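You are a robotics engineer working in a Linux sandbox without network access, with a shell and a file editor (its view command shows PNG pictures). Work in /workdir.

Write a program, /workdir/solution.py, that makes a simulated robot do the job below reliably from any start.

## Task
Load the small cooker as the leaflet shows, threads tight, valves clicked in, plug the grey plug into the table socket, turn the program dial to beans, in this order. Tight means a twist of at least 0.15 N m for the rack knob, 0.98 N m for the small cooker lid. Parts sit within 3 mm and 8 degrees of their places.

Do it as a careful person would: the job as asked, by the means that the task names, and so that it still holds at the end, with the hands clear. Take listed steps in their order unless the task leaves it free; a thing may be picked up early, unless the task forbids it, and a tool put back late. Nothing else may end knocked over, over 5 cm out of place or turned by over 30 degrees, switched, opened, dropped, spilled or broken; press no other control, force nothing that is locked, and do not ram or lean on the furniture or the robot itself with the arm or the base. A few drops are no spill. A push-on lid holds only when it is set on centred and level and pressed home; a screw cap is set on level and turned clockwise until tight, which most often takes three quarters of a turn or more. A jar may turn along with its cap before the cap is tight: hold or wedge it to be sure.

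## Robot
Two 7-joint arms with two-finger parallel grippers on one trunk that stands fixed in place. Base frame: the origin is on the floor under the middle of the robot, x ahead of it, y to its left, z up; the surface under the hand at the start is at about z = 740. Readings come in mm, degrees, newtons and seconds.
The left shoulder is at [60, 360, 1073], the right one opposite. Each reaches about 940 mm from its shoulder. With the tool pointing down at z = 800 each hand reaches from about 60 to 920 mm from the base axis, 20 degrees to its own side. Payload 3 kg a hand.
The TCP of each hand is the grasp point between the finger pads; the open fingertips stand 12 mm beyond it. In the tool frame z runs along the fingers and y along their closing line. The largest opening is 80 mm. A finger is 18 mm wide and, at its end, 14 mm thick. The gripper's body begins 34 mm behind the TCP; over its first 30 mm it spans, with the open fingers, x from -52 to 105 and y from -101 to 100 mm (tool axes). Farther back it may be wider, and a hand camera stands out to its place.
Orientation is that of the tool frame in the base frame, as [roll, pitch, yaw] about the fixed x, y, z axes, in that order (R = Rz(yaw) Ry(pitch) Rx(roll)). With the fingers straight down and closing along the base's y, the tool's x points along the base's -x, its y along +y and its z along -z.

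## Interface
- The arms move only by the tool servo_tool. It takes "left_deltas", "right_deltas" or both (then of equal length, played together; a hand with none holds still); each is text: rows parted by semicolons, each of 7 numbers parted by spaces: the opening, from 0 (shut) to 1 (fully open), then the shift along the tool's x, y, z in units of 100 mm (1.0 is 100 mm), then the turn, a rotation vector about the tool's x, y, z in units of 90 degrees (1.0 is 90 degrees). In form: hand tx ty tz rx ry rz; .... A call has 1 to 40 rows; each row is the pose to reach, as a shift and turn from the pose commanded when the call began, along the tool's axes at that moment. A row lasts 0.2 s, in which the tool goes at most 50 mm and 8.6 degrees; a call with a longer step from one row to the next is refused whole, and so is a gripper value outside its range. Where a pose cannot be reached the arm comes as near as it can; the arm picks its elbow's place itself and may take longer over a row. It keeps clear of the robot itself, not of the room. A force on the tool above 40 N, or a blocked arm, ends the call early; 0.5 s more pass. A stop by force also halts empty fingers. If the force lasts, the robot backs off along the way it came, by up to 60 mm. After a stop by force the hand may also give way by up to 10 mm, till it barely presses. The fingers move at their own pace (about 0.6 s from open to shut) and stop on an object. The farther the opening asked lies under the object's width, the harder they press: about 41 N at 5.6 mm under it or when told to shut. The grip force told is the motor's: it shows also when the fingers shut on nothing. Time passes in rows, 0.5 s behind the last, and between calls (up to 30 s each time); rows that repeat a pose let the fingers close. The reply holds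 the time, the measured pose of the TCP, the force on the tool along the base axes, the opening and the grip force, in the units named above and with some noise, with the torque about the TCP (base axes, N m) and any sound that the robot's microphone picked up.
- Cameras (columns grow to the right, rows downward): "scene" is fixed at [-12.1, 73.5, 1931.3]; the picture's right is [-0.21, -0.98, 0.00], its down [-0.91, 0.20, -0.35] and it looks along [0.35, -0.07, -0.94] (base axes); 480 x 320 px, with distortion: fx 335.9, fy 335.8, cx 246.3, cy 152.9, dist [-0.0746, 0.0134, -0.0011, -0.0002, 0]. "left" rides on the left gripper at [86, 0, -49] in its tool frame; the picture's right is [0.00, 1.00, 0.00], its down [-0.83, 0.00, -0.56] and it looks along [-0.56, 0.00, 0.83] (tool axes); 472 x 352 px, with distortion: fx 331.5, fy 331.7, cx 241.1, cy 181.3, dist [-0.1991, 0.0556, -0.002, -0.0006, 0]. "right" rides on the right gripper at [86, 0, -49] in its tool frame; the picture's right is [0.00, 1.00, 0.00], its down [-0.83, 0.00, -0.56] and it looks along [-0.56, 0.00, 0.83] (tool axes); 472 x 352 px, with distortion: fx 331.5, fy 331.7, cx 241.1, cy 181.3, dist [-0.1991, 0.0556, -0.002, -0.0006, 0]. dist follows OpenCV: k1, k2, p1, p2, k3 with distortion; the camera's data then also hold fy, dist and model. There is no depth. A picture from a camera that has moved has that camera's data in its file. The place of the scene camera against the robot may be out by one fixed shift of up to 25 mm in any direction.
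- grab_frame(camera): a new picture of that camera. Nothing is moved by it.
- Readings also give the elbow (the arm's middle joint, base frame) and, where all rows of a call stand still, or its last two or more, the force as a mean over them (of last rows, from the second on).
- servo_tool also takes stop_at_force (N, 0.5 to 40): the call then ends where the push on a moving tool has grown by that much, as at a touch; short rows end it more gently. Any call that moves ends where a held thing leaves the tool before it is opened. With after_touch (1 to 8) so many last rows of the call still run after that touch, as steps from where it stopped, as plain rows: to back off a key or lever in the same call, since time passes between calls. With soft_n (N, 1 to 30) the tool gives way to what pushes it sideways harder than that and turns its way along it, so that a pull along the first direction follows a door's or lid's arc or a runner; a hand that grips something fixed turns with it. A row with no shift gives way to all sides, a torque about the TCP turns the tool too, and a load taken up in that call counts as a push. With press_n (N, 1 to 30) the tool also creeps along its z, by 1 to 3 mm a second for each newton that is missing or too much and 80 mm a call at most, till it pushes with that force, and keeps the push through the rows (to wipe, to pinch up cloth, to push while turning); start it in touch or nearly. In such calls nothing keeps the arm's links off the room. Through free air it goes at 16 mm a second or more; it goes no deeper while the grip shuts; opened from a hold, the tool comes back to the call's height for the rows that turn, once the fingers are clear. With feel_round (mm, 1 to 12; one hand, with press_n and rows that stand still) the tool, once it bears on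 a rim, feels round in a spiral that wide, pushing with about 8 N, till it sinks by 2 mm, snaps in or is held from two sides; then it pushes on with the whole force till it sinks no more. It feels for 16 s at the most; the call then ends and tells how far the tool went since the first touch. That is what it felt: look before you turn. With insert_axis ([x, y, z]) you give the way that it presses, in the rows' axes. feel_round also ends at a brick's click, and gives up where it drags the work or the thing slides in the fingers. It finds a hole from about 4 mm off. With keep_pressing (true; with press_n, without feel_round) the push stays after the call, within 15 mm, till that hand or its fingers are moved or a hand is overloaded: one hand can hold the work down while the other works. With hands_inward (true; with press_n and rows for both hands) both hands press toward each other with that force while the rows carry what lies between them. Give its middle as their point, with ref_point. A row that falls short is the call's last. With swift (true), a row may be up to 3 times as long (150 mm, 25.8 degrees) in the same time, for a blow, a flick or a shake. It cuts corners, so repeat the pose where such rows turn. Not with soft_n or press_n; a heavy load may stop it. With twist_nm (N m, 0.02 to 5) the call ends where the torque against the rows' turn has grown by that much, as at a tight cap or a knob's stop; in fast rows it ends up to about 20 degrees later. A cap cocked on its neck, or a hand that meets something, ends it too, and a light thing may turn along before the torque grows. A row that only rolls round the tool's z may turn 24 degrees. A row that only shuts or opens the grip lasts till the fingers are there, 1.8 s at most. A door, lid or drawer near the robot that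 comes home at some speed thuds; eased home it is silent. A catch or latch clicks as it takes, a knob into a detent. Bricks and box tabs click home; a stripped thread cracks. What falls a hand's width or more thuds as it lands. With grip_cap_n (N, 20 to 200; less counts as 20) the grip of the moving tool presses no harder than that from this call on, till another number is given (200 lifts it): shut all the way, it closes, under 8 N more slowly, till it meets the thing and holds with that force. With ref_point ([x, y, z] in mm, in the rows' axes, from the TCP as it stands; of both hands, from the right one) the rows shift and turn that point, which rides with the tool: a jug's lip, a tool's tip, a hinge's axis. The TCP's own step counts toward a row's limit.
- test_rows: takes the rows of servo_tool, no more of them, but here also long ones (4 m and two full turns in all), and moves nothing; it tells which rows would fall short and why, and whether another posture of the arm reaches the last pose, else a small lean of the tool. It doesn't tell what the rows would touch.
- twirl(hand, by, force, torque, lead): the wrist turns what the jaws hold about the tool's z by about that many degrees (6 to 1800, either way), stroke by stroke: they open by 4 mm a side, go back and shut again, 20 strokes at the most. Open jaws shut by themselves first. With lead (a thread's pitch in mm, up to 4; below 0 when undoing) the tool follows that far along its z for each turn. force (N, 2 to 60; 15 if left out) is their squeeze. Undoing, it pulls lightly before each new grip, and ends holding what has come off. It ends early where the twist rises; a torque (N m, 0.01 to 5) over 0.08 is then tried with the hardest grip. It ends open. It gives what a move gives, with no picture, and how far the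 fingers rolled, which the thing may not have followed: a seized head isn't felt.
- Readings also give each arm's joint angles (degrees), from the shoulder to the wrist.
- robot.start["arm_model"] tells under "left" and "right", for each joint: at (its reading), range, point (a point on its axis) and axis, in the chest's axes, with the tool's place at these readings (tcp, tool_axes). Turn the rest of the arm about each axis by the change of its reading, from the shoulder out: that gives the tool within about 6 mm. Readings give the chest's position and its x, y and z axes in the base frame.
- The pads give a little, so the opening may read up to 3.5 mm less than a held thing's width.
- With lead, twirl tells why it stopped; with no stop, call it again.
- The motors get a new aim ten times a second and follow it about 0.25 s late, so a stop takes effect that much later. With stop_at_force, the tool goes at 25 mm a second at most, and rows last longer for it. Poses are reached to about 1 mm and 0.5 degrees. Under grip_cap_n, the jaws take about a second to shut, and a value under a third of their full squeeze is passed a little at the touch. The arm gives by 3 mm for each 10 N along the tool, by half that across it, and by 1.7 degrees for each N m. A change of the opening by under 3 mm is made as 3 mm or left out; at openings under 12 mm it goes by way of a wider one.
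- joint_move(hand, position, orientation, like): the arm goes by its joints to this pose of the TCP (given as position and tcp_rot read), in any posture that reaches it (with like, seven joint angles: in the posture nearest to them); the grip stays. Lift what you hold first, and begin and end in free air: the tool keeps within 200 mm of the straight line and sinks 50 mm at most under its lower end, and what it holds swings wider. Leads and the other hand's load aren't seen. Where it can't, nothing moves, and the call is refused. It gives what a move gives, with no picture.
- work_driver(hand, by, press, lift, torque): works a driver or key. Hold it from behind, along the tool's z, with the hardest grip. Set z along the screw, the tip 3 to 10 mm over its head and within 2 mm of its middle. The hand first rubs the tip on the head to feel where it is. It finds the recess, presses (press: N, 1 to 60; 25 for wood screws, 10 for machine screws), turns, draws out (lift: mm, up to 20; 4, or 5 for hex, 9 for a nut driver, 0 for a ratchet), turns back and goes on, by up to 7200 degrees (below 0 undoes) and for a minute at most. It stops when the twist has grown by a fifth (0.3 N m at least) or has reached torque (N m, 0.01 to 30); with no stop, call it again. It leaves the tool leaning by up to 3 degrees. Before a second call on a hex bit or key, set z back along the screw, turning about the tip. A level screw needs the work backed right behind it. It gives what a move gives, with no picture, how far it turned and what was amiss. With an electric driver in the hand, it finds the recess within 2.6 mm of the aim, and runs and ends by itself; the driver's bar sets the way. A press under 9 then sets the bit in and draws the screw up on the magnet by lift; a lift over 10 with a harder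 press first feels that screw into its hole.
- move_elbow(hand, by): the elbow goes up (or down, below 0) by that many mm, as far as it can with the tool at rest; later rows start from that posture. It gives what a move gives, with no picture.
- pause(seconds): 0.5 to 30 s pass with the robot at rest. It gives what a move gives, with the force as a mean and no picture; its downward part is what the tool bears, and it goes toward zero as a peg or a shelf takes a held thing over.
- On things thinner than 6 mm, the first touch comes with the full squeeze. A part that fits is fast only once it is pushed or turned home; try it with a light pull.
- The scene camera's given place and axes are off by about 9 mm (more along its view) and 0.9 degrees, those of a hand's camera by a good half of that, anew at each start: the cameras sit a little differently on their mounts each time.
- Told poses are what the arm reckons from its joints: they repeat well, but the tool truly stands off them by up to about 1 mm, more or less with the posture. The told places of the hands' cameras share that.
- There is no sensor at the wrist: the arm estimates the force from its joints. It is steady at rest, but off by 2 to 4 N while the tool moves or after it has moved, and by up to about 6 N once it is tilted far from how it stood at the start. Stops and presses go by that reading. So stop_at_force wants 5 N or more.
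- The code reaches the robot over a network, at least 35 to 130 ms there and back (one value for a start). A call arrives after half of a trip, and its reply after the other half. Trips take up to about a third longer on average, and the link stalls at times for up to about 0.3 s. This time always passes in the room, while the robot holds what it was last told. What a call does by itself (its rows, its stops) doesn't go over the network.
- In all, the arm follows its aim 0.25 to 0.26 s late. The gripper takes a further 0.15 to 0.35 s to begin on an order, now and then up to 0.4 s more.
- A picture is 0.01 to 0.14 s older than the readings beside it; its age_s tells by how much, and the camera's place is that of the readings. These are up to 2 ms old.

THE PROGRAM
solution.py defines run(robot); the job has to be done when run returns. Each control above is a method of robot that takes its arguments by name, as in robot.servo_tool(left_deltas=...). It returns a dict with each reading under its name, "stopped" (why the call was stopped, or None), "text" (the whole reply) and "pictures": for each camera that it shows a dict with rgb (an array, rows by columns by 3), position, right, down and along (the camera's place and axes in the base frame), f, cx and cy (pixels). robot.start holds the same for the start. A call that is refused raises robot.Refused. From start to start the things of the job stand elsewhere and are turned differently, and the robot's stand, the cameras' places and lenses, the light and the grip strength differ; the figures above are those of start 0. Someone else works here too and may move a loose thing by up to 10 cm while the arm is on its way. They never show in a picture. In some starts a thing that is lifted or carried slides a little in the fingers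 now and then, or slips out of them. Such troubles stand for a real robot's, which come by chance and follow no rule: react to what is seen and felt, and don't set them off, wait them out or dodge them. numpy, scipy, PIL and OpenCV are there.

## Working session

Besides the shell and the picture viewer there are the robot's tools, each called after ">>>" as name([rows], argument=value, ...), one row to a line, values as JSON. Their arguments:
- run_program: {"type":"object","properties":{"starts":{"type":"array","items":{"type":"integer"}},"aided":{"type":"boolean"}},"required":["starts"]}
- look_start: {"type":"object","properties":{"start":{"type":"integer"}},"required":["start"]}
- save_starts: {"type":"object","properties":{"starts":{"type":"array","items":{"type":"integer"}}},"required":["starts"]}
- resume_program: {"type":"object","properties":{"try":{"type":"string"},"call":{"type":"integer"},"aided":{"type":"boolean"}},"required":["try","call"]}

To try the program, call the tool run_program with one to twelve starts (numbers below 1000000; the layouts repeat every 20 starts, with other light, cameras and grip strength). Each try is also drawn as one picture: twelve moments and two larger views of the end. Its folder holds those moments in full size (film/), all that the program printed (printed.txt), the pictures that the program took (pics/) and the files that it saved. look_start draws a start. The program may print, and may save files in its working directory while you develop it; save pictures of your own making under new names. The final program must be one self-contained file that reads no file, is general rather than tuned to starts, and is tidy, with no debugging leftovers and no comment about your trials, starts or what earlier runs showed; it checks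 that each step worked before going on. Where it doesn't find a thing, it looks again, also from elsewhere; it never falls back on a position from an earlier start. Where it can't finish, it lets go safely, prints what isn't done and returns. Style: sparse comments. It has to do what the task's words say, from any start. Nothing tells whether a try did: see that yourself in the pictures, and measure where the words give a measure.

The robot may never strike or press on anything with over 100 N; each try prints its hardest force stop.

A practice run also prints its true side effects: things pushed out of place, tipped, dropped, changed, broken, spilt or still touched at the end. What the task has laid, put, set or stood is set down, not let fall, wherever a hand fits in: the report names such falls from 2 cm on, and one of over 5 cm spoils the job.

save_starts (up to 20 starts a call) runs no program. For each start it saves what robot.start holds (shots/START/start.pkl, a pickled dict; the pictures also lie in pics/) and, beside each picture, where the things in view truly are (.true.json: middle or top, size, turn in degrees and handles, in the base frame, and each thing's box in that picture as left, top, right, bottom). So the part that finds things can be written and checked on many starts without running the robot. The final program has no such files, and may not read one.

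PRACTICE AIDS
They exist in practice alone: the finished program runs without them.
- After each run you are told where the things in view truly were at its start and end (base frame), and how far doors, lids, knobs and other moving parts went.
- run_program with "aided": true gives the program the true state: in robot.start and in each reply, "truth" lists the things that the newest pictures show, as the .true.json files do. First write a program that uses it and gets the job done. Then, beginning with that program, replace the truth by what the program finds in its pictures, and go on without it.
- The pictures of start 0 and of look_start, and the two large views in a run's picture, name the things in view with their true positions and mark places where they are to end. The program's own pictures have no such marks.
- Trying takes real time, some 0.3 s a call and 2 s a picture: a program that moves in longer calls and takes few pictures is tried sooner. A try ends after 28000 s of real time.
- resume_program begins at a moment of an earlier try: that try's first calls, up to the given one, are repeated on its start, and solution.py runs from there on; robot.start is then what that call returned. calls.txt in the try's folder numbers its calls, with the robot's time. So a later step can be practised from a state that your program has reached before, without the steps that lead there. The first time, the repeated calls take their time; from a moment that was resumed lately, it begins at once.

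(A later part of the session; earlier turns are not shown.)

```bash
cd /workdir && cat src/e_job.py | head -520
```

```text
# Heights over the cooker's foot at which the stacked parts sit.
SEATED = {'pot': 60, 'rack': 63, 'bean pan': 79, 'rice pan': 121, 'knob': 163, 'lid': 186}
SMALL = ('knob', 'steam valve', 'float valve', 'drip cup')
BEANS = 90


class Handler:
    """Picks parts up, carries them and sets them down."""

    def __init__(self, robot):
        self.link, self.world = Link(robot), World(robot=np.eye(4))
        self.arms = [Arm(self.link, side, self.world) for side in ('left', 'right')]
        self.arms[0].partner, self.arms[1].partner = self.arms[::-1]
        self.sight = Sight(self.link, self.arms, self.world)
        self.done, self.shunned, self.last_seen = [], [], {}

    def loose(self):
        return [name for name in GRIPS if name not in self.done]

    def easiest(self, arm, name, poses, gap):
        return poses[np.argmin(tool_costs(self.world, arm, name, poses, gap, raised) + [arm.off(T) / 100 for T in poses])]

    def fetch(self, errand):
        """Picks the part up with a grip that serves for the errand; returns the plan."""
        name = errand.name
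        for _ in range(8):
            if name not in self.world:
                self.sight.search(name, self.last_seen.get(name))
            plan = make_plan(self.world, self.arms, errand, self.shunned)
            if (plan is None or plan.cost > 32) and self.make_room(errand, plan):
                continue
            if plan is None:
                raise Failed('there is no way to take the %s' % name)
            if self.take(name, plan):
                return plan
        raise Failed('the %s could not be picked up' % name)

    def approach(self, plan):
        plan.arm.partner.park()
        plan.arm.opening = plan.grip.opening
        if plan.arm.travel(plan.path[0], plan.path[1:]):
            return True
        self.shunned.append(plan)
        return False

    def take(self, name, plan):
        """Grips and lifts the part; tells whether that worked."""
        arm, grip = plan.arm, plan.grip
        expected = plan.take @ inverse(grip.tool)
        self.last_seen[name] = place = middle_of(name, expected)
        if not self.approach(plan):
            return False
        if not self.sight.follow_up([self.sight.look(arm)], name):
            self.sight.search(name, place)
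            if apart(aligned(name, self.world[name], expected), expected) > 12 or not self.approach(plan):
                return False
        take = aligned(name, self.world[name], expected) @ grip.tool
        if apart(take, plan.take) > 30 or self.world.room_at([take], hand_points(grip.opening), [name], floor=15)[0] < 0:
            return False
        arm.line(backed(take, 32))
        arm.line(take, 5, stop_at_force=9)
        if arm.off(take) < 5:
            arm.jaws(0, grip_cap_n=25 if name == 'drip cup' else 200)
        if abs(arm.gap - grip.width) > 2.5:
            arm.jaws(grip.opening)
            arm.line(backed(take, 70), 20)
            self.shunned.append(plan)
            self.sight.review(place, self.loose())
            return False
        missed = inverse(arm.pose) @ take
        arm.in_hand = shift(missed[0, 3], 0, missed[2, 3]) @ turn(y=rotvec_of(missed)[1]) @ inverse(grip.tool)
        arm.load, arm.width = name, arm.gap
        del self.world[name]
        arm.trail = [arm.pose] + way_out(self.world, arm)
        if arm.play(arm.trail[1:])['stopped']:
            raise Failed('the %s could not be lifted' % name)
        return True

    def let_go(self, arm, wider=14, way=None):
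        name, resting = arm.load, arm.load_pose
        arm.jaws(arm.gap + wider)
        arm.load, self.world[name] = None, resting
        self.last_seen[name] = middle_of(name, resting)
        arm.line(backed(arm.pose, hover_of(name)) if way is None else shift(*way * hover_of(name)) @ arm.pose, 25)

    def set_down(self, arm, trail):
        """Follows the trail down till the load rests, and lets go of it."""
        name = arm.load
        arm.bring(trail[0], trail[-1:])
        arm.play(stations(trail + [raised(trail[-1], -2)], 4, 4), stop_at_force=7)
        arm.line(raised(arm.pose, 1.5))
        self.let_go(arm)
        self.world[name] = trail[-1] @ arm.in_hand
        self.sight.follow_up([self.sight.look(arm)], name)

    def move_aside(self, name, plan):
        if self.take(name, plan):
            self.set_down(plan.arm, [raised(plan.leave, 35), plan.leave])

    def make_room(self, errand, direct):
        """Moves the part to a spot from which it is easier to take, or else a neighbour out of its way."""
        name, world = errand.name, self.world
        if name not in LOOSE_GRIPS:
            return False
        tries = 0
        for spot in free_spots(world, self.sight.outline, name):
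            later = make_plan(World(world, **{name: spot}), self.arms, errand)
            if later and later.cost < 28:
                plan = make_plan(world, self.arms, Errand(name, spins(name, spot), LOOSE_GRIPS[name]), self.shunned)
                if plan and plan.cost < (direct.cost - 10 if direct else 1000):
                    self.move_aside(name, plan)
                    return True
                tries += 1
                if tries == 3:
                    break
        here = place_of(world[name])
        neighbours = [other for other in SMALL if other in world and other in self.loose() and other != name]
        for other in sorted(neighbours, key=lambda other: norm(place_of(world[other]) - here)) if direct is None else ():
            if norm(place_of(world[other]) - here) < 160:
                spots = [T for T in free_spots(world, self.sight.outline, other) if norm(place_of(T) - here) > 180]
                plan = make_plan(world, self.arms, Errand(other, spots, LOOSE_GRIPS[other]), self.shunned) if spots else None
                if plan:
                    self.move_aside(other, plan)
                    return True
        return False

    def recover(self):
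        """Empties the hands after a failure, putting a load back where it was taken from."""
        for arm in self.arms:
            if arm.load and arm.opening == 0:
                arm.width = 0
                arm.jaws(0)
            if arm.holding:
                self.set_down(arm, arm.trail[::-1])
            elif arm.load:
                self.last_seen[arm.load], arm.load = middle_of(arm.load, arm.load_pose), None
                arm.jaws(60)
                arm.line(raised(arm.pose, 60))


class Job(Handler):
    def seat(self, name):
        return self.world['cooker'] @ shift(z=SEATED[name])

    def over(self, name, below):
        return put_at(self.seat(name), vec(*self.world[below][:2, 3], self.seat(name)[2, 3]))

    def bring(self, name, goal, entry, way=DOWN, twist=0):
        """Fetches the part and holds it entry mm short of goal; returns the arm and the tool's pose at the goal."""
        plan = self.fetch(Errand(name, spins(name, goal), GRIPS[name], entry + 25, twist))
        arm = plan.arm
        home = plan.leave @ inverse(arm.in_hand @ plan.grip.tool)
        if not arm.travel(shift(*-way * (entry + 25)) @ home, [home, home @ turn(z=twist)]):
            self.shunned.append(plan)
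            raise Failed('there is no way to carry the %s' % name)
        arm.go(shift(*-way * entry) @ home)
        return arm, home

    def insert(self, arm, home, slack, width, force=8, way=DOWN):
        """Moves the load till it bears within slack of home, feeling round where it lands on an edge."""
        entry = arm.pose
        for _ in range(3):
            arm.touch(way * (arm.short_of(home, way) + 8), force)
            if arm.short_of(home, way) >= slack:
                arm.feel(way, 10, width)
            if -5.5 < arm.short_of(home, way) < slack:
                return
            if norm(rotvec_of(inverse(entry) @ arm.pose)) > 6:
                break
        arm.line(shift(*way * arm.short_of(entry, way)) @ arm.pose, 10)
        raise Failed('the %s does not go in' % arm.load)

    def confirm(self, arm, name, goal, tolerance=7):
        """Checks by eye that the part is at goal. One that cannot be made out counts as there if it is nowhere else."""
        self.world[name], target = goal, middle_of(name, goal)

        def there():
            return norm(middle_of(name, self.world[name]) - target) < tolerance

        pictures = []
        if name in SEATED and name != 'lid':
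            seen = self.sight.gauge(arm, name)
        else:
            pictures.append(self.sight.look(arm))
            seen = self.sight.refit(pictures, name, goal, AFLOAT)
        if seen and there():
            return
        pictures += self.sight.inspect(target, 200 + MODELS[name].size, slants=(5, 25), arm=arm)
        if not self.sight.refit(pictures, name, goal, AFLOAT):
            try:
                self.sight.search(name, target)
            except Failed:
                self.world[name] = goal
        if not there():
            raise Failed('the %s is not in its place' % name)

    def check_cooker(self):
        """Looks at the cooker from both sides and follows it, with what is in it, if it has moved."""
        before, pictures = self.world['cooker'], []
        for holder in (CUP_HOLDER, SPOON_HOLDER):
            target = place_of(before @ holder)
            outward = bearing(target - place_of(before))
            pictures += self.sight.inspect(target * .5 + place_of(before @ shift(z=240)) * .5, 300, 1,
                                           outward + 180 + vec(-25, 0, 25), (20, 30))
        riders = {name: inverse(before) @ self.world[name] for name in ['cooker', 'dial', *self.done]
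                  if name in self.world and name != 'plug'}
        if not self.sight.refit(pictures, 'cooker', before):
            top = 'lid' if 'lid' in riders else 'cooker'
            rate, found = locate(pictures, top, self.world.without(*riders), self.sight.outline,
                                 place_of(before), SEATED.get(top, 0))
            if rate > .3:
                self.world.update({name: found @ inverse(riders[top]) @ T for name, T in riders.items()})
                self.sight.refit(pictures, 'cooker', self.world['cooker'])
        self.world.update({name: self.world['cooker'] @ T for name, T in riders.items()})
        return pictures

    def load_pot(self):
        """The fingers do not fit between pot and cooker, so it sinks the last bit alone."""
        arm, home = self.bring('pot', raised(self.seat('pot'), 12), 126)
        self.insert(arm, home, 8, 6, 10)
        arm.line(raised(arm.pose, 1.5))
        self.let_go(arm, 30, UP)
        self.confirm(arm, 'pot', self.seat('pot'))
        self.centre_pot(arm)

    def centre_pot(self, arm):
        """Pushes the pot to the middle of the cooker by its rim, if it stands aside."""
        middle = aim = place_of(self.seat('pot'))
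        for pushes in range(4):
            off = (place_of(self.world['pot']) - middle) * vec(1, 1, 0)
            if norm(off) < 1.4:
                return
            aim = aim - off * .5 * (pushes > 0)
            arm.opening = 30
            ends = [shift(*(aim + unit(off) * 85 + UP * 146)) @ pointing(bearing(off) + side) for side in both(90)]
            end = self.easiest(arm, 'pot', ends, 30)
            start = shift(*unit(off) * 11) @ end
            if not arm.travel(raised(start, 35), [start]):
                return
            arm.play(stations([arm.pose, start], 10) + between(start, end, 2, 5) + [end] * 2)
            arm.line(end)
            arm.play([start, raised(start, 20), raised(start, 45)])
            self.move_stack(-off, ['pot'])
            if not self.sight.gauge(arm, 'pot'):
                return

    def move_stack(self, way, more=()):
        for name in ('rack', 'bean pan', 'rice pan', 'knob', *more):
            if name in self.world and norm(place_of(self.world[name])[:2] - place_of(self.world['cooker'])[:2]) < 20:
                self.world[name] = shift(*way) @ self.world[name]

    def middle(self):
        return (place_of(self.world['pot']) + place_of(self.world['cooker'])) / 2 * vec(1, 1, 0)

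    def load_rack(self):
        goal = put_at(self.seat('rack'), self.middle() + UP * self.seat('rack')[2, 3]) @ turn(z=34)
        arm, home = self.bring('rack', goal, 150)
        self.insert(arm, home, 6, 3)
        self.let_go(arm, 30)
        self.confirm(arm, 'rack', goal, 6)

    def load_pan(self, name, below):
        """The hand reaches no deeper than the upper pan's place; the lower pan slides down the post from there."""
        arm, home = self.bring(name, raised(self.over('rice pan', below), 2), 84)
        self.insert(arm, home, 6, 5)
        self.let_go(arm, 25)
        self.confirm(arm, name, self.over(name, below))

    def screw_knob(self):
        goal = self.over('knob', 'rice pan')
        arm, home = self.bring('knob', goal, 18)
        self.insert(arm, home, 8, 3, 6)
        start = arm.pose[2, 3]
        for turns in range(1, 12):
            reply = self.link.call('twirl', hand=arm.side, by=360, force=20, torque=.25, lead=1)
            arm.opening, tight = arm.gap, 'twist' in (reply['stopped'] or '')
            if tight:
                break
            arm.line(upright_at(self.middle() + UP * max(start - turns, home[2, 3]), arm.pose), 2)
        if not tight or turns < 5:
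            self.unscrew_knob(arm)
            raise Failed('the knob does not screw down')
        self.let_go(arm)
        self.confirm(arm, 'knob', goal)

    def unscrew_knob(self, arm):
        for _ in range(4):
            self.link.call('twirl', hand=arm.side, by=-1800, force=20, lead=-1)
            if arm.gap < arm.width + 4:
                arm.opening = 0
                return
        self.let_go(arm)

    def centre_stack(self):
        """Loading may have shifted the pot in the cooker and the rack in the pot."""
        arm = min(self.arms, key=lambda arm: norm(place_of(arm.pose) - place_of(self.seat('knob'))))
        if not self.sight.gauge(arm, 'knob'):
            return
        self.centre_pot(arm)
        self.centre_rack(arm)
        pot, knob, cooker = (self.world[name][:2, 3] for name in ('pot', 'knob', 'cooker'))
        if max(norm(pot - cooker), norm(knob - cooker), norm(knob - pot)) > 2.8:
            raise Failed('the pot and the rack are not in the middle')

    def centre_rack(self, arm):
        """Lifts the rack a little by its knob and sets it in the middle, if it stands aside."""
        tools = [S @ GRIPS['knob'][0].tool for S in ROUND]
        grip = self.easiest(arm, 'knob', [self.seat('knob') @ tool for tool in tools], 45)
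        aim = self.middle()
        for moves in range(4):
            knob = place_of(self.world['knob']) * vec(1, 1, 0)
            off = knob - self.middle()
            grip, arm.opening = put_at(grip, knob + UP * grip[2, 3]), 45
            if norm(off) < 1.5 or not arm.travel(raised(grip, 40), [grip]):
                return
            aim = aim - off * .5 * (moves > 0)
            arm.go(raised(grip, 15))
            arm.line(grip, 4, stop_at_force=9)
            arm.jaws(0, grip_cap_n=30)
            moved = shift(*(aim - knob)) @ grip
            arm.play(stations([grip, raised(grip, 11), raised(grip, 11), raised(moved, 11), raised(moved, 11), moved], 2)
                     + [moved] * 2)
            arm.jaws(45, grip_cap_n=200)
            arm.line(raised(moved, 50), 15)
            self.move_stack(-off)
            if not self.sight.gauge(arm, 'knob'):
                return

    def lock_lid(self):
        arm, home = self.bring('lid', self.seat('lid') @ turn(z=-54), 22, twist=66)
        self.insert(arm, home, 5, 5, 14)
        axis, begun, twists = shift(*place_of(self.world['cooker'])), arm.pose, []

        def swivel(angle, **options):
            """Turns the lid clockwise and yields to the side, so that the cooker is not dragged along."""
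            relief, start = arm.reading('contact_force') * vec(.11, .11, 0), arm.pose
            rows = [shift(*relief * f) @ about(axis, turn(z=-angle * f), start)
                    for f in np.linspace(0, 1, int(abs(angle)) // 3 + 2)[1:]]
            arm.play(rows + rows[-1:] * 3, **options)
            return -heading_change(begun, arm.pose)

        for stroke in (9, 12, 12, 7, 5, 5, 4, 3, 3, 3, 3):
            turned = swivel(stroke, press_n=26)
            twists.append(arm.reading('moment')[2])
            if np.mean(twists[-2:]) > 1.33:
                break
        if turned < 38 or np.mean(sorted(twists)[-2:]) < 1.15:
            for _ in range(4):
                swivel(-(turned + 8) / 4)
            raise Failed('the lid does not lock')
        self.let_go(arm, 30)
        self.confirm(arm, 'lid', self.seat('lid') @ turn(z=-90))
        self.sight.refit(self.check_cooker(), 'lid', self.world['lid'], SETTLED)

    def fit_valve(self, name, goal, entry):
        clicks = self.link.clicks
        arm, home = self.bring(name, raised(goal, 4), entry)
        self.insert(arm, home, 3, 3, 6)
        if name == 'steam valve':
            arm.press(DOWN, 22, 5)
        self.let_go(arm, 13, UP)
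        self.confirm(arm, name, goal, 10)
        tops = [put_at(goal, place_of(self.world[name])) @ S @ shift(0, 7, 36) @ pointing() for S in ROUND]
        top = self.easiest(arm, name, tops, 0)
        for force in (22, 32):
            if self.link.clicks > clicks:
                return
            arm.opening = 0
            arm.bring(raised(top, 30), [top])
            arm.go(raised(top, 10))
            arm.touch(DOWN * 16, 6)
            arm.press(DOWN, force, 5)
            arm.line(raised(arm.pose, 70), 25)
            self.confirm(arm, name, goal)
        if self.link.clicks == clicks:
            raise Failed('the %s does not click in' % name)

    def stow_cup(self):
        goal = self.world['cooker'] @ CUP_HOLDER @ shift(z=-20)
        arm, home = self.bring('drip cup', goal, 28)
        self.insert(arm, home, 8, 4, 6)
        self.let_go(arm)
        self.confirm(arm, 'drip cup', goal, 5)

    def stow_spoon(self):
        """Dragged over the holder the spoon would turn in the fingers, so the slot is sought by single touches."""
        goal = self.world['cooker'] @ SPOON_HOLDER @ shift(z=-45)
        arm, home = self.bring('spoon', goal, 53)
        for aside in (0, 2.2, -2.2, 4.4, -4.4, 6.6, -6.6):
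            arm.go(raised(shift(*goal[:3, 0] * aside) @ home, 53))
            if not arm.touch(DOWN * 18, 6):
                arm.touch(DOWN * 43, 8)
            if -5.5 < arm.short_of(home, DOWN) < 10:
                self.let_go(arm)
                return self.confirm(arm, 'spoon', goal, 5)
            arm.line(raised(arm.pose, 53 - arm.short_of(home, DOWN)), 10)
        raise Failed('the spoon does not go in')

    def plug_in(self):
        if 'socket' not in self.world:
            self.sight.search('socket')
        socket = self.world['socket']
        pictures = self.sight.inspect(place_of(socket @ shift(z=45)), 220, 2, bearing(socket[:3, 0]) + vec(-30, 0, 30), (48, 58))
        if not self.sight.follow_up(pictures, 'socket'):
            raise Failed('the socket was not found')
        goal, way = self.world['socket'] @ shift(-3, 0, 34.8), self.world['socket'][:3, 0]
        clicks = self.link.clicks
        arm, home = self.bring('plug', goal, 26, way)
        self.insert(arm, home, 15, 3, 7, way)
        for force in (28, 30, 30):
            if self.link.clicks == clicks:
                arm.press(way, force)
        if self.link.clicks == clicks:
            arm.line(shift(*-way * 30) @ arm.pose, 10)
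            raise Failed('the plug does not go home')
        self.let_go(arm, 18)
        self.confirm(arm, 'plug', goal)

    def set_dial(self):
        pivot = self.world['cooker'] @ DIAL

        def tool(roll, back=0):
            return pivot @ turn(x=roll) @ shift(-20 - back) @ pointing(180, -75)

        onward = [tool(-48), tool(0), tool(45)]
        for arm in sorted(self.arms, key=lambda arm: arm.chain.best_postures(np.array([onward]), self.world)[1][0]):
            arm.partner.park()
            arm.opening = 55
            if arm.travel(tool(0, 50), onward):
                break
        else:
            raise Failed('the dial is out of reach')
        for _ in range(6):
            angle = self.sight.dial_angle(self.sight.look(arm))
            if angle > BEANS - 3.5:
                return
            roll = (angle + 55) % 90 - 55
            arm.opening = 55 if round((angle - roll) / 90) % 2 else 36
            arm.go(tool(roll, 26))
            arm.line(tool(roll), 5, stop_at_force=8)
            arm.jaws(0, grip_cap_n=20)
            roll = min(45, roll + BEANS + 4 - angle)
            arm.line(tool(roll), 5, 5)
            arm.jaws(arm.gap + 20)
            arm.line(tool(roll, 26), 10)
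            arm.go(tool(0, 50))
        raise Failed('the dial does not reach beans')

    def steps(self):
        world = self.world
        return {
            'pot': self.load_pot,
            'rack': self.load_rack,
            'bean pan': lambda: self.load_pan('bean pan', 'rack'),
            'rice pan': lambda: self.load_pan('rice pan', 'bean pan'),
            'knob': self.screw_knob,
            'centring': self.centre_stack,
            'lid': self.lock_lid,
            'steam valve': lambda: self.fit_valve('steam valve', world['lid'] @ STEAM_PIN @ shift(z=-11.8), 14),
            'float valve': lambda: self.fit_valve('float valve', world['lid'] @ FLOAT_SEAT @ shift(z=-10.5), 12),
            'drip cup': self.stow_cup,
            'spoon': self.stow_spoon,
            'plug': self.plug_in,
            'dial': self.set_dial,
        }

    def attempt(self, name, step):
        for tries in range(1, 6):
            try:
                if tries > 1 and self.sight.outline is not None:
                    self.recover()
                    self.check_cooker()
                return step()
            except Failed:
                if tries == 5:
                    raise

    def withdraw(self, arm):
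        """Sets down whatever the hand still holds and takes the hand away."""
        if arm.holding:
            arm.touch(DOWN * (arm.pose[2, 3] - TABLE))
            self.let_go(arm)
        arm.travel(raised(arm.pose, max(0, 1100 - arm.pose[2, 3])))

    def run(self):
        steps = self.steps()
        try:
            self.attempt('survey', self.sight.survey)
            for name, step in steps.items():
                self.attempt(name, step)
                self.done.append(name)
        except Failed as failure:
            print('Stopped, as %s. Not done: %s.' % (failure, ', '.join(name for name in steps if name not in self.done)))
        for tidy_up in [self.recover] + [lambda arm=arm: self.withdraw(arm) for arm in self.arms]:
            try:
                tidy_up()
            except Failed as failure:
                print('While clearing the hands:', failure)


def run(robot):
    Job(robot).run()
```

```bash
cd /workdir && cat src/a_geometry.py src/b_arm.py
```

```text
"""Loads the small cooker as its leaflet shows, plugs it in and sets its dial to beans.

Lengths are in mm and angles in degrees. A pose is a 4 x 4 matrix in the base frame. A part's own frame has
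its origin in the middle of its foot and z pointing up when the part stands as it does in the cooker.
"""
import itertools

import cv2
import numpy as np
from scipy.spatial import ConvexHull
from scipy.spatial.transform import Rotation

TABLE = 740.0
CRUISE = TABLE + 160  # no loose thing on the table reaches this high


class Failed(Exception):
    """A step did not work."""


def vec(*values):
    return np.array(values, float)


UP, DOWN = vec(0, 0, 1), vec(0, 0, -1)


def norm(v):
    return np.linalg.norm(v, axis=-1)


def unit(v):
    return v / (norm(v)[..., None] + 1e-12)


def wrap(angle):
    return (angle + 180) % 360 - 180


def bearing(v):
    return np.degrees(np.arctan2(v[..., 1], v[..., 0]))


def shift(x=0.0, y=0.0, z=0.0):
    T = np.eye(4)
    T[:3, 3] = x, y, z
    return T


def turn(x=0.0, y=0.0, z=0.0):
    T = np.eye(4)
    T[:3, :3] = Rotation.from_rotvec([x, y, z], degrees=True).as_matrix()
    return T


def inverse(T):
    return np.linalg.inv(T)


def place_of(T):
    return T[:3, 3].copy()


def rotvec_of(T):
    return Rotation.from_matrix(T[:3, :3]).as_rotvec(degrees=True)


def lean_of(T):
    return np.degrees(np.arccos(np.clip(T[2, 2], -1, 1)))


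def carry(T, points):
    return points @ T[:3, :3].T + T[:3, 3]


def put_at(T, place):
    return shift(*(place - place_of(T))) @ T


def apart(A, B):
    """The distance between two poses, with 2 mm for each degree."""
    return norm(place_of(A) - place_of(B)) + 2 * norm(rotvec_of(inverse(A) @ B))


def about(frame, move, T):
    return frame @ move @ inverse(frame) @ T


def pointing(yaw=0.0, pitch=0.0):
    """Fingers down and the camera on the -x side, the fingers then swung towards +x by pitch, all turned by yaw."""
    return turn(z=yaw) @ turn(y=180 - pitch)


def heading_change(A, B):
    q = Rotation.from_matrix(B[:3, :3] @ A[:3, :3].T).as_quat()
    return wrap(2 * np.degrees(np.arctan2(q[2], q[3])))


def between(A, B, step, angle, spin=0):
    """Poses after A up to B in even steps; spin adds whole turns about the upright."""
    yaw = heading_change(A, B)
    swing = rotvec_of(turn(z=-yaw) @ B @ inverse(A))
    yaw += 360 * spin
    way = place_of(B) - place_of(A)
    count = int(max(1, np.ceil(norm(way) / step), np.ceil(np.hypot(yaw, norm(swing)) / angle)))
    return [put_at(turn(z=yaw * f) @ turn(*swing * f) @ A, place_of(A) + way * f)
            for f in np.arange(1, count + 1) / count]


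def crossing(start, way, half):
    """The fractions of way, between 0 and 1, at which a stretch enters and leaves the span from -half to half."""
    way = np.where(np.abs(way) < 1e-9, 1e-9, way)
    a, b = (-half - start) / way, (half - start) / way
    return np.maximum(np.minimum(a, b), 0), np.minimum(np.maximum(a, b), 1)


class Box:
    def __init__(self, x, y, z, frame=np.eye(4)):
        low, high = np.array([x, y, z], float).T
        self.frame, self.half = frame @ shift(*(low + high) / 2), (high - low) / 2
        self.radius = norm(self.half)

    def distance(self, local):
        d = np.abs(local) - self.half
        return norm(np.maximum(d, 0)) + np.minimum(d.max(-1), 0)

    def skin(self, pitch):
        axes = [np.linspace(-h, h, int(np.ceil(2 * h / pitch)) + 1) for h in self.half]
        grid = np.stack(np.meshgrid(*axes), -1).reshape(-1, 3)
        return carry(self.frame, grid[self.distance(grid) > -1e-6])

    def hides(self, start, way):
        """Whether the stretches from start along way, in the solid's own frame, pass through it."""
        first, last = crossing(start, way, np.maximum(self.half - 2.5, .1))
        return first.max(-1) < last.min(-1)


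class Tube:
    def __init__(self, outer, z, inner=None, frame=np.eye(4)):
        self.frame, self.outer, self.inner = frame @ shift(z=sum(z) / 2), outer, inner
        self.half = (z[1] - z[0]) / 2
        self.radius = np.hypot(outer, self.half)

    def distance(self, local):
        r = np.hypot(local[..., 0], local[..., 1])
        across = r - self.outer if self.inner is None else np.maximum(r - self.outer, self.inner - r)
        along = np.abs(local[..., 2]) - self.half
        return np.hypot(np.maximum(across, 0), np.maximum(along, 0)) + np.minimum(np.maximum(across, along), 0)

    def skin(self, pitch):
        a = np.linspace(0, 2 * np.pi, max(8, int(2 * np.pi * self.outer / pitch)), endpoint=False)
        heights = np.linspace(-self.half, self.half, int(np.ceil(2 * self.half / pitch)) + 1)
        return carry(self.frame, np.vstack([np.c_[self.outer * np.cos(a), self.outer * np.sin(a), 0 * a + z]
                                            for z in heights]))

    def hides(self, start, way):
        first, last = crossing(start[:, 2], way[:, 2], self.half - 1.5)
        start, way = start[:, :2], way[:, :2]
        closest = np.clip(-(start * way).sum(1) / ((way * way).sum(1) + 1e-9), first, last)
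        least, *ends = (norm(start + way * t[:, None]) for t in (closest, first, last))
        return (first < last) & (least < self.outer - 2.5) & (np.maximum(*ends) > (self.inner or -3) + 2.5)


def both(half):
    return -half, half


# Places on the cooker (panel towards -x), on the lid (handle along x) and on the socket (face towards -x).
RIM = 185.0
CUP_HOLDER = turn(z=-62) @ shift(133.9, -.2, 134) @ turn(z=90)
SPOON_HOLDER = turn(z=118) @ shift(134.2, .3, 129.6)
DIAL = shift(-118.5, 0, 87)
FLOAT_SEAT = shift(-40.8, 55.5, 56.5)
STEAM_PIN = shift(35.3, 57, 59.8)
LID_HANDLE = shift(0, -11.8, 81.5)
LEAFLET = shift(-99, 0, 160) @ turn(y=36)

SHAPES = {
    'robot': [Tube(80, (0, 420), None, shift(60, y, TABLE)) for y in both(360)],
    'cooker': [Tube(115, (0, RIM), 93), Tube(100, (0, 60)), Box((-121, -100), both(54), (40, 162)),
               Box((110, 139), both(29), (166, 183), turn(z=65)), Box((110, 139), both(29), (166, 183), turn(z=-115)),
               Box((-25, 6), both(29), (-45, 0), SPOON_HOLDER), Box(both(24), (-16, 25), (-28, 0), CUP_HOLDER)],
    'dial': [Tube(19, (0, 23), None, turn(y=-90))],
    'leaflet': [Box((-97, 100), both(230), (145, 159)), Box((-88, 100), both(223), (0, 145)),
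                Box((100, 200), both(900), (0, 900)),
                Box((0, 90), both(213), (0, 332), LEAFLET)],
    'socket': [Box((0, 10), both(43), (4, 89)), Box((10, 54), both(46), (0, 93))],
    'block': [Box(both(18), both(18), (0, 16))],
    'pot': [Tube(93, (0, 140), 90), Tube(100, (137, 140), 90)],
    'rack': [Tube(71, (0, 17)), Tube(6, (0, 100)), Tube(3, (100, 112))],
    'bean pan': [Tube(82, (0, 42), 79), Tube(82, (0, 26)), Tube(13, (0, 42))],
    'rice pan': [Tube(82, (0, 42), 79), Tube(82, (0, 26)), Tube(13, (0, 42))],
    'knob': [Tube(15, (0, 22))],
    'lid': [Tube(115, (0, 28)), Tube(103, (0, 40)), Tube(88, (0, 47)), Box(both(72), both(11), (-40, 11), LID_HANDLE),
            Tube(11, (-12, 0), None, FLOAT_SEAT), Tube(4, (-15, 0), None, STEAM_PIN)],
    'steam valve': [Tube(13.5, (0, 24))],
    'float valve': [Tube(3.5, (0, 10)), Tube(7, (10, 24))],
    'drip cup': [Box(both(20), both(12), (0, 42))],
    'spoon': [Box(both(2), both(25), (0, 66)), Box(both(7), both(9), (66, 170))],
    'plug': [Box((-27, 0), both(13.5), (0, 24)), Box((0, 21), both(7), (2, 19)), Box((-42, -27), both(6), (6, 18))],
}

HAND = np.vstack([solid.skin(pitch) for solid, pitch in [
    (Box(both(18), both(93), (-40, -34)), 12), (Box(both(22), both(101), (-70, -43)), 14),
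    (Box(both(31), both(101), (-100, -80)), 20), (Box(both(30), both(90), (-145, -107)), 22),
    (Box((72, 104), both(14), (-84, -49)), 14), (Box((30, 88), both(15), (-100, -72)), 20),
    (Box((-52, -27), both(15), (-82, -47)), 13), (Tube(46, (-280, -107)), 25)]])
FINGER = np.vstack([Box(both(9), (0, 14), (-8, 12)).skin(7), Box(both(10), (3, 20), (-18, -12)).skin(9),
                    Box(both(11), (5, 26), (-34, -22)).skin(11)])


def hand_points(gap):
    finger = FINGER + vec(0, gap / 2, 0)
    return np.vstack([HAND, finger, finger * vec(1, -1, 1)])


def part_points(name):
    return np.vstack([solid.skin(max(6, solid.radius / 6)) for solid in SHAPES[name]])


def hidden(solids, points, eye):
    result, sight = np.zeros(len(points), bool), eye - points
    rays = unit(sight)
    for T, solid in solids:
        frame = T @ solid.frame
        towards = eye - frame[:3, 3]
        if len(points) and towards @ towards - (rays @ towards).max() ** 2 < solid.radius ** 2:
            result |= solid.hides((points - frame[:3, 3]) @ frame[:3, :3], sight @ frame[:3, :3])
    return result


class World(dict):
    """The poses of the things found so far, by name."""

    def room(self, points, skip=(), floor=0.0, far=60.0):
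        """The least distance, up to far, from each set of points to the things and to the table less floor."""
        least = np.minimum(points[..., 2].min(-1) - TABLE + floor, far)
        low, high = points.min(-2), points.max(-2)
        for name, T in self.items():
            for solid in SHAPES[name] if name not in skip else ():
                frame = T @ solid.frame
                middle = frame[:3, 3]
                near = norm(np.clip(middle, low, high) - middle) - solid.radius < least
                if near.any():
                    local = (points[near] - middle) @ frame[:3, :3]
                    least[near] = np.minimum(least[near], solid.distance(local).min(-1))
        return least

    def without(self, *names):
        return World({name: T for name, T in self.items() if name not in names})

    def hides(self, points, eye):
        """Which of the points cannot be seen from eye for the things in the way."""
        return hidden([(T, solid) for name, T in self.items() for solid in SHAPES[name]], points, eye)

    def room_at(self, poses, points, skip=(), floor=0.0):
        poses = np.array(poses)
        chunks = np.array_split(poses, len(poses) // 200 + 1)
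        return np.concatenate([self.room(points @ c[:, :3, :3].transpose(0, 2, 1) + c[:, None, :3, 3], skip, floor)
                               for c in chunks])


class Chain:
    """The kinematics of one arm, for many postures at once."""

    def __init__(self, model, chest, chest_axes):
        axes = np.array(chest_axes, float).T
        self.zero = np.array(model['at'], float)
        self.low, self.high = np.array(model['range'], float).T
        self.points = np.array(model['point']) @ axes.T + chest
        self.axes = unit(np.array(model['axis']) @ axes.T)
        self.cross = np.array([np.cross(np.eye(3), a) for a in self.axes])
        self.tcp = axes @ model['tcp'] + chest
        self.tool = Rotation.from_matrix(axes @ np.array(model['tool_axes']).T).as_matrix()

    def forward(self, q):
        angles = np.radians(q - self.zero)[..., None, None]
        R, t = np.tile(np.eye(3), (len(q), 1, 1)), np.zeros((len(q), 3))
        points, axes = [], []
        for i, K in enumerate(self.cross):
            points.append(R @ self.points[i] + t)
            axes.append(R @ self.axes[i])
            R = R @ (np.eye(3) + np.sin(angles[:, i]) * K + (1 - np.cos(angles[:, i])) * (K @ K))
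            t = points[-1] - R @ self.points[i]
        return R @ self.tcp + t, R @ self.tool, np.stack(points, 1), np.stack(axes, 1)

    def solve(self, goals, q, rounds):
        for _ in range(rounds):
            place, R, points, axes = self.forward(q)
            off = Rotation.from_matrix(goals[..., :3, :3] @ R.transpose(0, 2, 1)).as_rotvec()
            error = np.hstack([goals[..., :3, 3] - place, 300 * off])
            miss = norm(error)
            if miss.max() < 1:
                break
            J = np.concatenate([np.cross(axes, place[:, None] - points), 300 * axes], 2).transpose(0, 2, 1)
            error *= np.minimum(1, 150 / (miss + 1e-9))[:, None]
            free = np.ones_like(q)
            for _ in range(2):
                Jf = J * free[:, None]
                pull = np.linalg.solve(Jf @ Jf.transpose(0, 2, 1) + 300 * np.eye(6), error[..., None])
                step = np.degrees((Jf * pull).sum(1))
                free *= ~((q <= self.low) & (step < 0) | (q >= self.high) & (step > 0))
            q = np.clip(q + step, self.low, self.high)
        return q, miss

    def seeds(self, goals):
        """A few postures to start from for each goal, elbow up."""
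        heading = bearing(goals[:, :3, 3] - self.points[0]) * np.sign(self.axes[0, 2])
        middle = (self.low[6] + self.high[6]) / 2
        kinds = [(0, 0, 0, 110, 0, 70, middle + roll) for roll in (-110, 0, 110)]
        kinds += [(-35 * side, 25, 30 * side, 110, -70 * side * flip, 90, middle + roll)
                  for side in (-1, 1) for flip in (-1, 1) for roll in (-80, 80)]
        kinds += [(55 * side, -20, -75 * side, 150, -50 * side, 50, middle + roll) for side in (-1, 1) for roll in (-80, 80)]
        q = np.tile(np.array(kinds, float), (len(goals), 1, 1))
        q[..., 0] += heading[:, None]
        return q

    def strain(self, q, world):
        """How awkward the postures are: near a joint's end, stretched out, or with a link near a thing."""
        margin = np.minimum(q - self.low, self.high - q)
        _, _, points, axes = self.forward(q)
        elbow, wrist = points[:, 3], points[:, 5]
        links = [wrist + axes[:, 5] * s for s in (-60, 0, 60)] + [wrist + (elbow - wrist) * f for f in (.3, .6, 1)]
        room = world.room(np.stack(links, 1), far=130) - 70
        return (((20 / (margin + .5)) ** 2).clip(0, 200).sum(1) + 1000 * (margin[:, 3] < 3)
                + (np.maximum(0, 65 - margin[:, [0, 2]]) ** 2).sum(1) / 200 + (np.maximum(0, 50 - q[:, 3]) / 8) ** 2
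                + (np.maximum(0, 40 - room) / 10) ** 3 + np.maximum(0, 1200 - elbow[:, 2]) / 100)

    def track(self, q, paths, world):
        """The worst strain met when each posture follows its own row of poses."""
        worst = np.zeros(len(q))
        for i in range(paths.shape[-3]):
            q, miss = self.solve(paths[..., i, :, :], q, 7)
            worst = np.maximum(worst, self.strain(q, world) + 1000 * (miss > 3))
        return worst

    def best_postures(self, paths, world, hints=None):
        """For each row of poses, the best posture to begin it in and the strain of following it."""
        seeds = self.seeds(paths[:, 0])
        if hints is not None:
            seeds = np.hstack([seeds, hints[:, None]])
        paths = np.repeat(paths, seeds.shape[1], 0)
        q, miss = self.solve(paths[:, 0], seeds.reshape(-1, 7), 22)
        strain, found = np.full(len(q), 1e4), miss < 3
        if found.any():
            strain[found] = self.track(q[found], paths[found], world)
        strain = strain.reshape(seeds.shape[:2])
        return q.reshape(seeds.shape)[np.arange(len(seeds)), strain.argmin(1)], strain.min(1)


def stations(poses, step=130, angle=30):
    return [poses[0]] + [T for A, B in zip(poses, poses[1:]) for T in between(A, B, step, angle)]


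def padded(paths):
    longest = max(map(len, paths))
    return np.array([path + path[-1:] * (longest - len(path)) for path in paths])


def whole_turns(A, B):
    """The whole turns about the upright that a wrist might add on its way from A to B."""
    return [spin for spin in (0, -1, 1) if abs(heading_change(A, B) + 360 * spin) < 310]


def upright_at(place, T):
    """The tool's pose at place that points straight down and keeps the heading of T."""
    return shift(*place) @ pointing(bearing(T[:3, 1]) - 90)


def raised(T, height):
    return shift(z=height) @ T


def backed(T, distance):
    return T @ shift(z=-distance)


def clicked(reply):
    heard = [line for line in reply['text'].split('\n') if line.startswith('heard')]
    return any(word in line for line in heard for word in ('snap', 'click'))


class Link:
    """The robot and its latest readings."""

    def __init__(self, robot):
        self.robot, self.readings, self.clicks = robot, dict(robot.start), 0

    def call(self, control, **arguments):
        try:
            reply = getattr(self.robot, control)(**arguments)
        except self.robot.Refused as refusal:
            raise Failed('%s was refused: %s' % (control, refusal))
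        self.readings.update(reply)
        self.clicks += clicked(reply)
        return reply


class Arm:
    def __init__(self, link, side, world):
        self.link, self.side, self.world = link, side, world
        self.sign = 1 if side == 'left' else -1
        start = link.readings
        self.chain = Chain(start['arm_model'][side], vec(*start['chest position']), start['chest axes'])
        self.opening = 80
        self.partner = self.load = self.in_hand = self.width = self.trail = None

    def reading(self, name):
        return np.array(self.link.readings['%s_%s' % (self.side, name)], float)

    @property
    def pose(self):
        T = shift(*self.reading('position'))
        T[:3, :3] = Rotation.from_euler('xyz', self.reading('tcp_rot'), degrees=True).as_matrix()
        return T

    @property
    def gap(self):
        return float(self.reading('finger_gap'))

    @property
    def load_pose(self):
        return self.pose @ self.in_hand

    @property
    def holding(self):
        return self.load is not None and self.opening == 0 and self.gap > 1.5

    def rows(self, poses):
        back, opening = inverse(self.pose), np.clip(self.opening / 80, 0, 1)
        rows = [[opening, *place_of(back @ T) / 100, *rotvec_of(back @ T) / 90] for T in poses]
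        return {self.side + '_deltas': ';'.join(' '.join('%.5f' % v for v in row) for row in rows)}

    def play(self, poses, **options):
        while True:
            rows, poses = poses[:40], poses[40:]
            reply = self.link.call('servo_tool', **self.rows(rows), **options)
            if self.load and self.opening == 0 and ('left the tool' in reply['text'] or self.gap < self.width - 2):
                self.width = self.gap
                raise Failed('the %s slipped in the hand' % self.load)
            if reply['stopped'] or not poses or self.off(rows[-1]) > 20:
                return reply
            poses = between(self.pose, poses[0], 45, 8) + poses[1:]

    def line(self, goal, step=30, angle=7, **options):
        return self.play(between(self.pose, goal, step, angle) + [goal], **options)

    def off(self, goal):
        return apart(self.pose, goal)

    def go(self, goal, step=30):
        reply = self.line(goal, step)
        if not reply['stopped'] and self.off(goal) > 2:
            reply = self.line(goal, step)
        if reply['stopped'] or self.off(goal) > 5:
            raise Failed('the %s hand did not get there (%s)' % (self.side, reply['stopped'] or 'out of reach'))

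    def touch(self, way, force=7):
        """Moves by way, the last of it slowly, till it meets something; tells whether it did."""
        start, goal = self.pose, shift(*way) @ self.pose
        near = shift(*unit(way) * max(0, norm(way) - 15)) @ start
        return bool(self.play(between(start, near, 5, 5) + between(near, goal, 2, 5), stop_at_force=force)['stopped'])

    def jaws(self, opening, **options):
        self.opening = opening
        return self.play([self.pose] * 3, **options)

    def feel(self, way, force, width):
        """Feels round for the opening ahead and presses into it."""
        self.play([self.pose] * 5, press_n=force, feel_round=width, insert_axis=(way @ self.pose[:3, :3]).tolist())

    def press(self, way, force, rows=8):
        self.play([self.pose] * rows, press_n=force, insert_axis=(way @ self.pose[:3, :3]).tolist())

    def short_of(self, goal, way):
        return (place_of(goal) - place_of(self.pose)) @ way

    def points(self):
        points = hand_points(max(self.gap, self.opening))
        return np.vstack([points, carry(self.in_hand, part_points(self.load))]) if self.load else points

    def routes(self, goal):
        """The ways to goal that keep clear of the things, lowest first: up, across and down."""
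        ends, points = (self.pose, goal), self.points()
        rooms = np.minimum(self.world.room_at(ends, points, floor=15), 12) - 3
        lowest = min(T[2, 3] for T in ends)
        if norm((ends[0] - goal)[:2, 3]) > 150:
            lowest = max(lowest, *(CRUISE + T[2, 3] - carry(T, points)[:, 2].min() for T in ends))
        for height, spin in itertools.product(np.arange(lowest, max(lowest + 1, 1300), 40), whole_turns(*ends)):
            A, B = (raised(T, max(0, height - T[2, 3])) for T in ends)
            rows = between(ends[0], A, 45, 8) + between(A, B, 45, 8, spin) + between(B, goal, 45, 8)
            fine = np.array(stations([ends[0]] + rows, 23, 8))
            needed = [room + np.maximum(0, norm((fine - T)[:, :2, 3]) - 10) / 3 for room, T in zip(rooms, ends)]
            if (self.world.room_at(fine, points, floor=15) >= np.minimum(np.min(needed, 0), 25)).all():
                yield rows

    def reaches(self, poses):
        """Whether the robot reckons that the arm can follow the poses from its present posture."""
        poses = [poses[i] for i in np.unique(np.linspace(0, len(poses) - 1, 40).round().astype(int))]
        try:
            return 'fall short' not in self.link.call('test_rows', **self.rows(poses))['text']
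        except Failed:
            return False

    def follow(self, goal, onward, limit=1000):
        """Takes the easiest route to goal that leaves the arm able to go on; tells whether there was one."""
        routes = list(itertools.islice(self.routes(goal), 6))
        if not routes:
            return False
        paths = padded([rows[1::2] + onward for rows in routes])
        strain = self.chain.track(np.tile(self.reading('joint angles'), (len(paths), 1)), paths, self.world)
        for i in np.argsort(strain + [.1 * len(rows) for rows in routes])[:4]:
            if strain[i] < limit and self.reaches(routes[i] + onward):
                reply = self.play(routes[i] + [goal])
                if reply['stopped']:
                    raise Failed('the %s hand was stopped on its way (%s)' % (self.side, reply['stopped']))
                if 2 < self.off(goal) < 20:
                    self.line(goal)
                return self.off(goal) < 5
        return False

    def travel(self, goal, then=()):
        """Goes to goal through free air, in a posture that can go on to the poses then; tells whether it could."""
        onward = stations([goal, *then])
        best = 1000 if self.load else self.chain.best_postures(np.array([onward]), self.world)[1][0]
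        for _ in range(3):
            if self.follow(goal, onward, min(best + 12, 1000)):
                return True
            if not self.ease():
                break
        if self.load not in ('pot', 'bean pan', 'rice pan') and self.rise():
            for high in self.high_poses(goal):
                if self.refold(stations([high, raised(goal, high[2, 3] - goal[2, 3]), goal]), onward) \
                        and self.follow(goal, onward):
                    return True
        return self.follow(goal, onward, 2000)

    def ease(self):
        """Makes a short move that takes the arm out of an awkward posture; tells whether there was such a move."""
        start, points, now = self.pose, self.points(), self.reading('joint angles')[None]
        needed = min(self.world.room_at([start], points, floor=15)[0], 12) - 3
        ways = [between(start, shift(*unit(vec(*way)) * 70) @ start, 18, 8)
                for way in itertools.product((-1, 0, 1), (-1, 0, 1), (0, 1)) if any(way)]
        ways = [way for way in ways if self.world.room_at(way, points, floor=15).min() >= needed]
        if not ways:
            return False
        q, miss = self.chain.solve(np.array([way[-1] for way in ways]), np.repeat(now, len(ways), 0), 12)
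        gains = self.chain.strain(now, self.world) - self.chain.strain(q, self.world) - 1000 * (miss > 3)
        for i in np.argsort(-gains)[:4]:
            if gains[i] > 4 and self.reaches(ways[i]):
                return not self.play(ways[i])['stopped']
        return False

    def high_poses(self, T):
        x, y, z = place_of(T)
        inward = vec(500, y / 2 + 120 * self.sign, 1190)
        return [put_at(T, vec(np.clip(x, 380, 520), y, max(z, 1190))), put_at(T, inward), upright_at(inward, T)]

    def rise(self):
        return self.pose[2, 3] > 1185 and self.pose[0, 3] < 530 \
            or any(self.follow(high, [high], 2000) for high in self.high_poses(self.pose))

    def refold(self, path, onward):
        """Goes by the joints to the start of the path, in the posture that suits it and the way onward best."""
        last = self.chain.best_postures(np.array([onward]), self.world)[0]
        for T in path[::-1]:
            last = self.chain.solve(T, last, 8)[0]
        like, strain = self.chain.best_postures(np.array([path + onward[1:]]), self.world, last)
        if strain[0] >= 1000:
            return False
        try:
            reply = self.link.call(
                'joint_move', hand=self.side, position=place_of(path[0]).tolist(), like=like[0].tolist(),
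                orientation=Rotation.from_matrix(path[0][:3, :3]).as_euler('xyz', degrees=True).tolist())
        except Failed:
            return False
        if reply['stopped']:
            raise Failed('the %s hand was stopped on its way (%s)' % (self.side, reply['stopped']))
        return True

    def bring(self, goal, then=()):
        if not self.travel(goal, then):
            raise Failed('the %s hand found no way there' % self.side)

    def park(self):
        if self.pose[1, 3] * self.sign < 540 or self.pose[2, 3] < 1100:
            self.bring(shift(400, 600 * self.sign, 1150) @ pointing(35 * self.sign))
```

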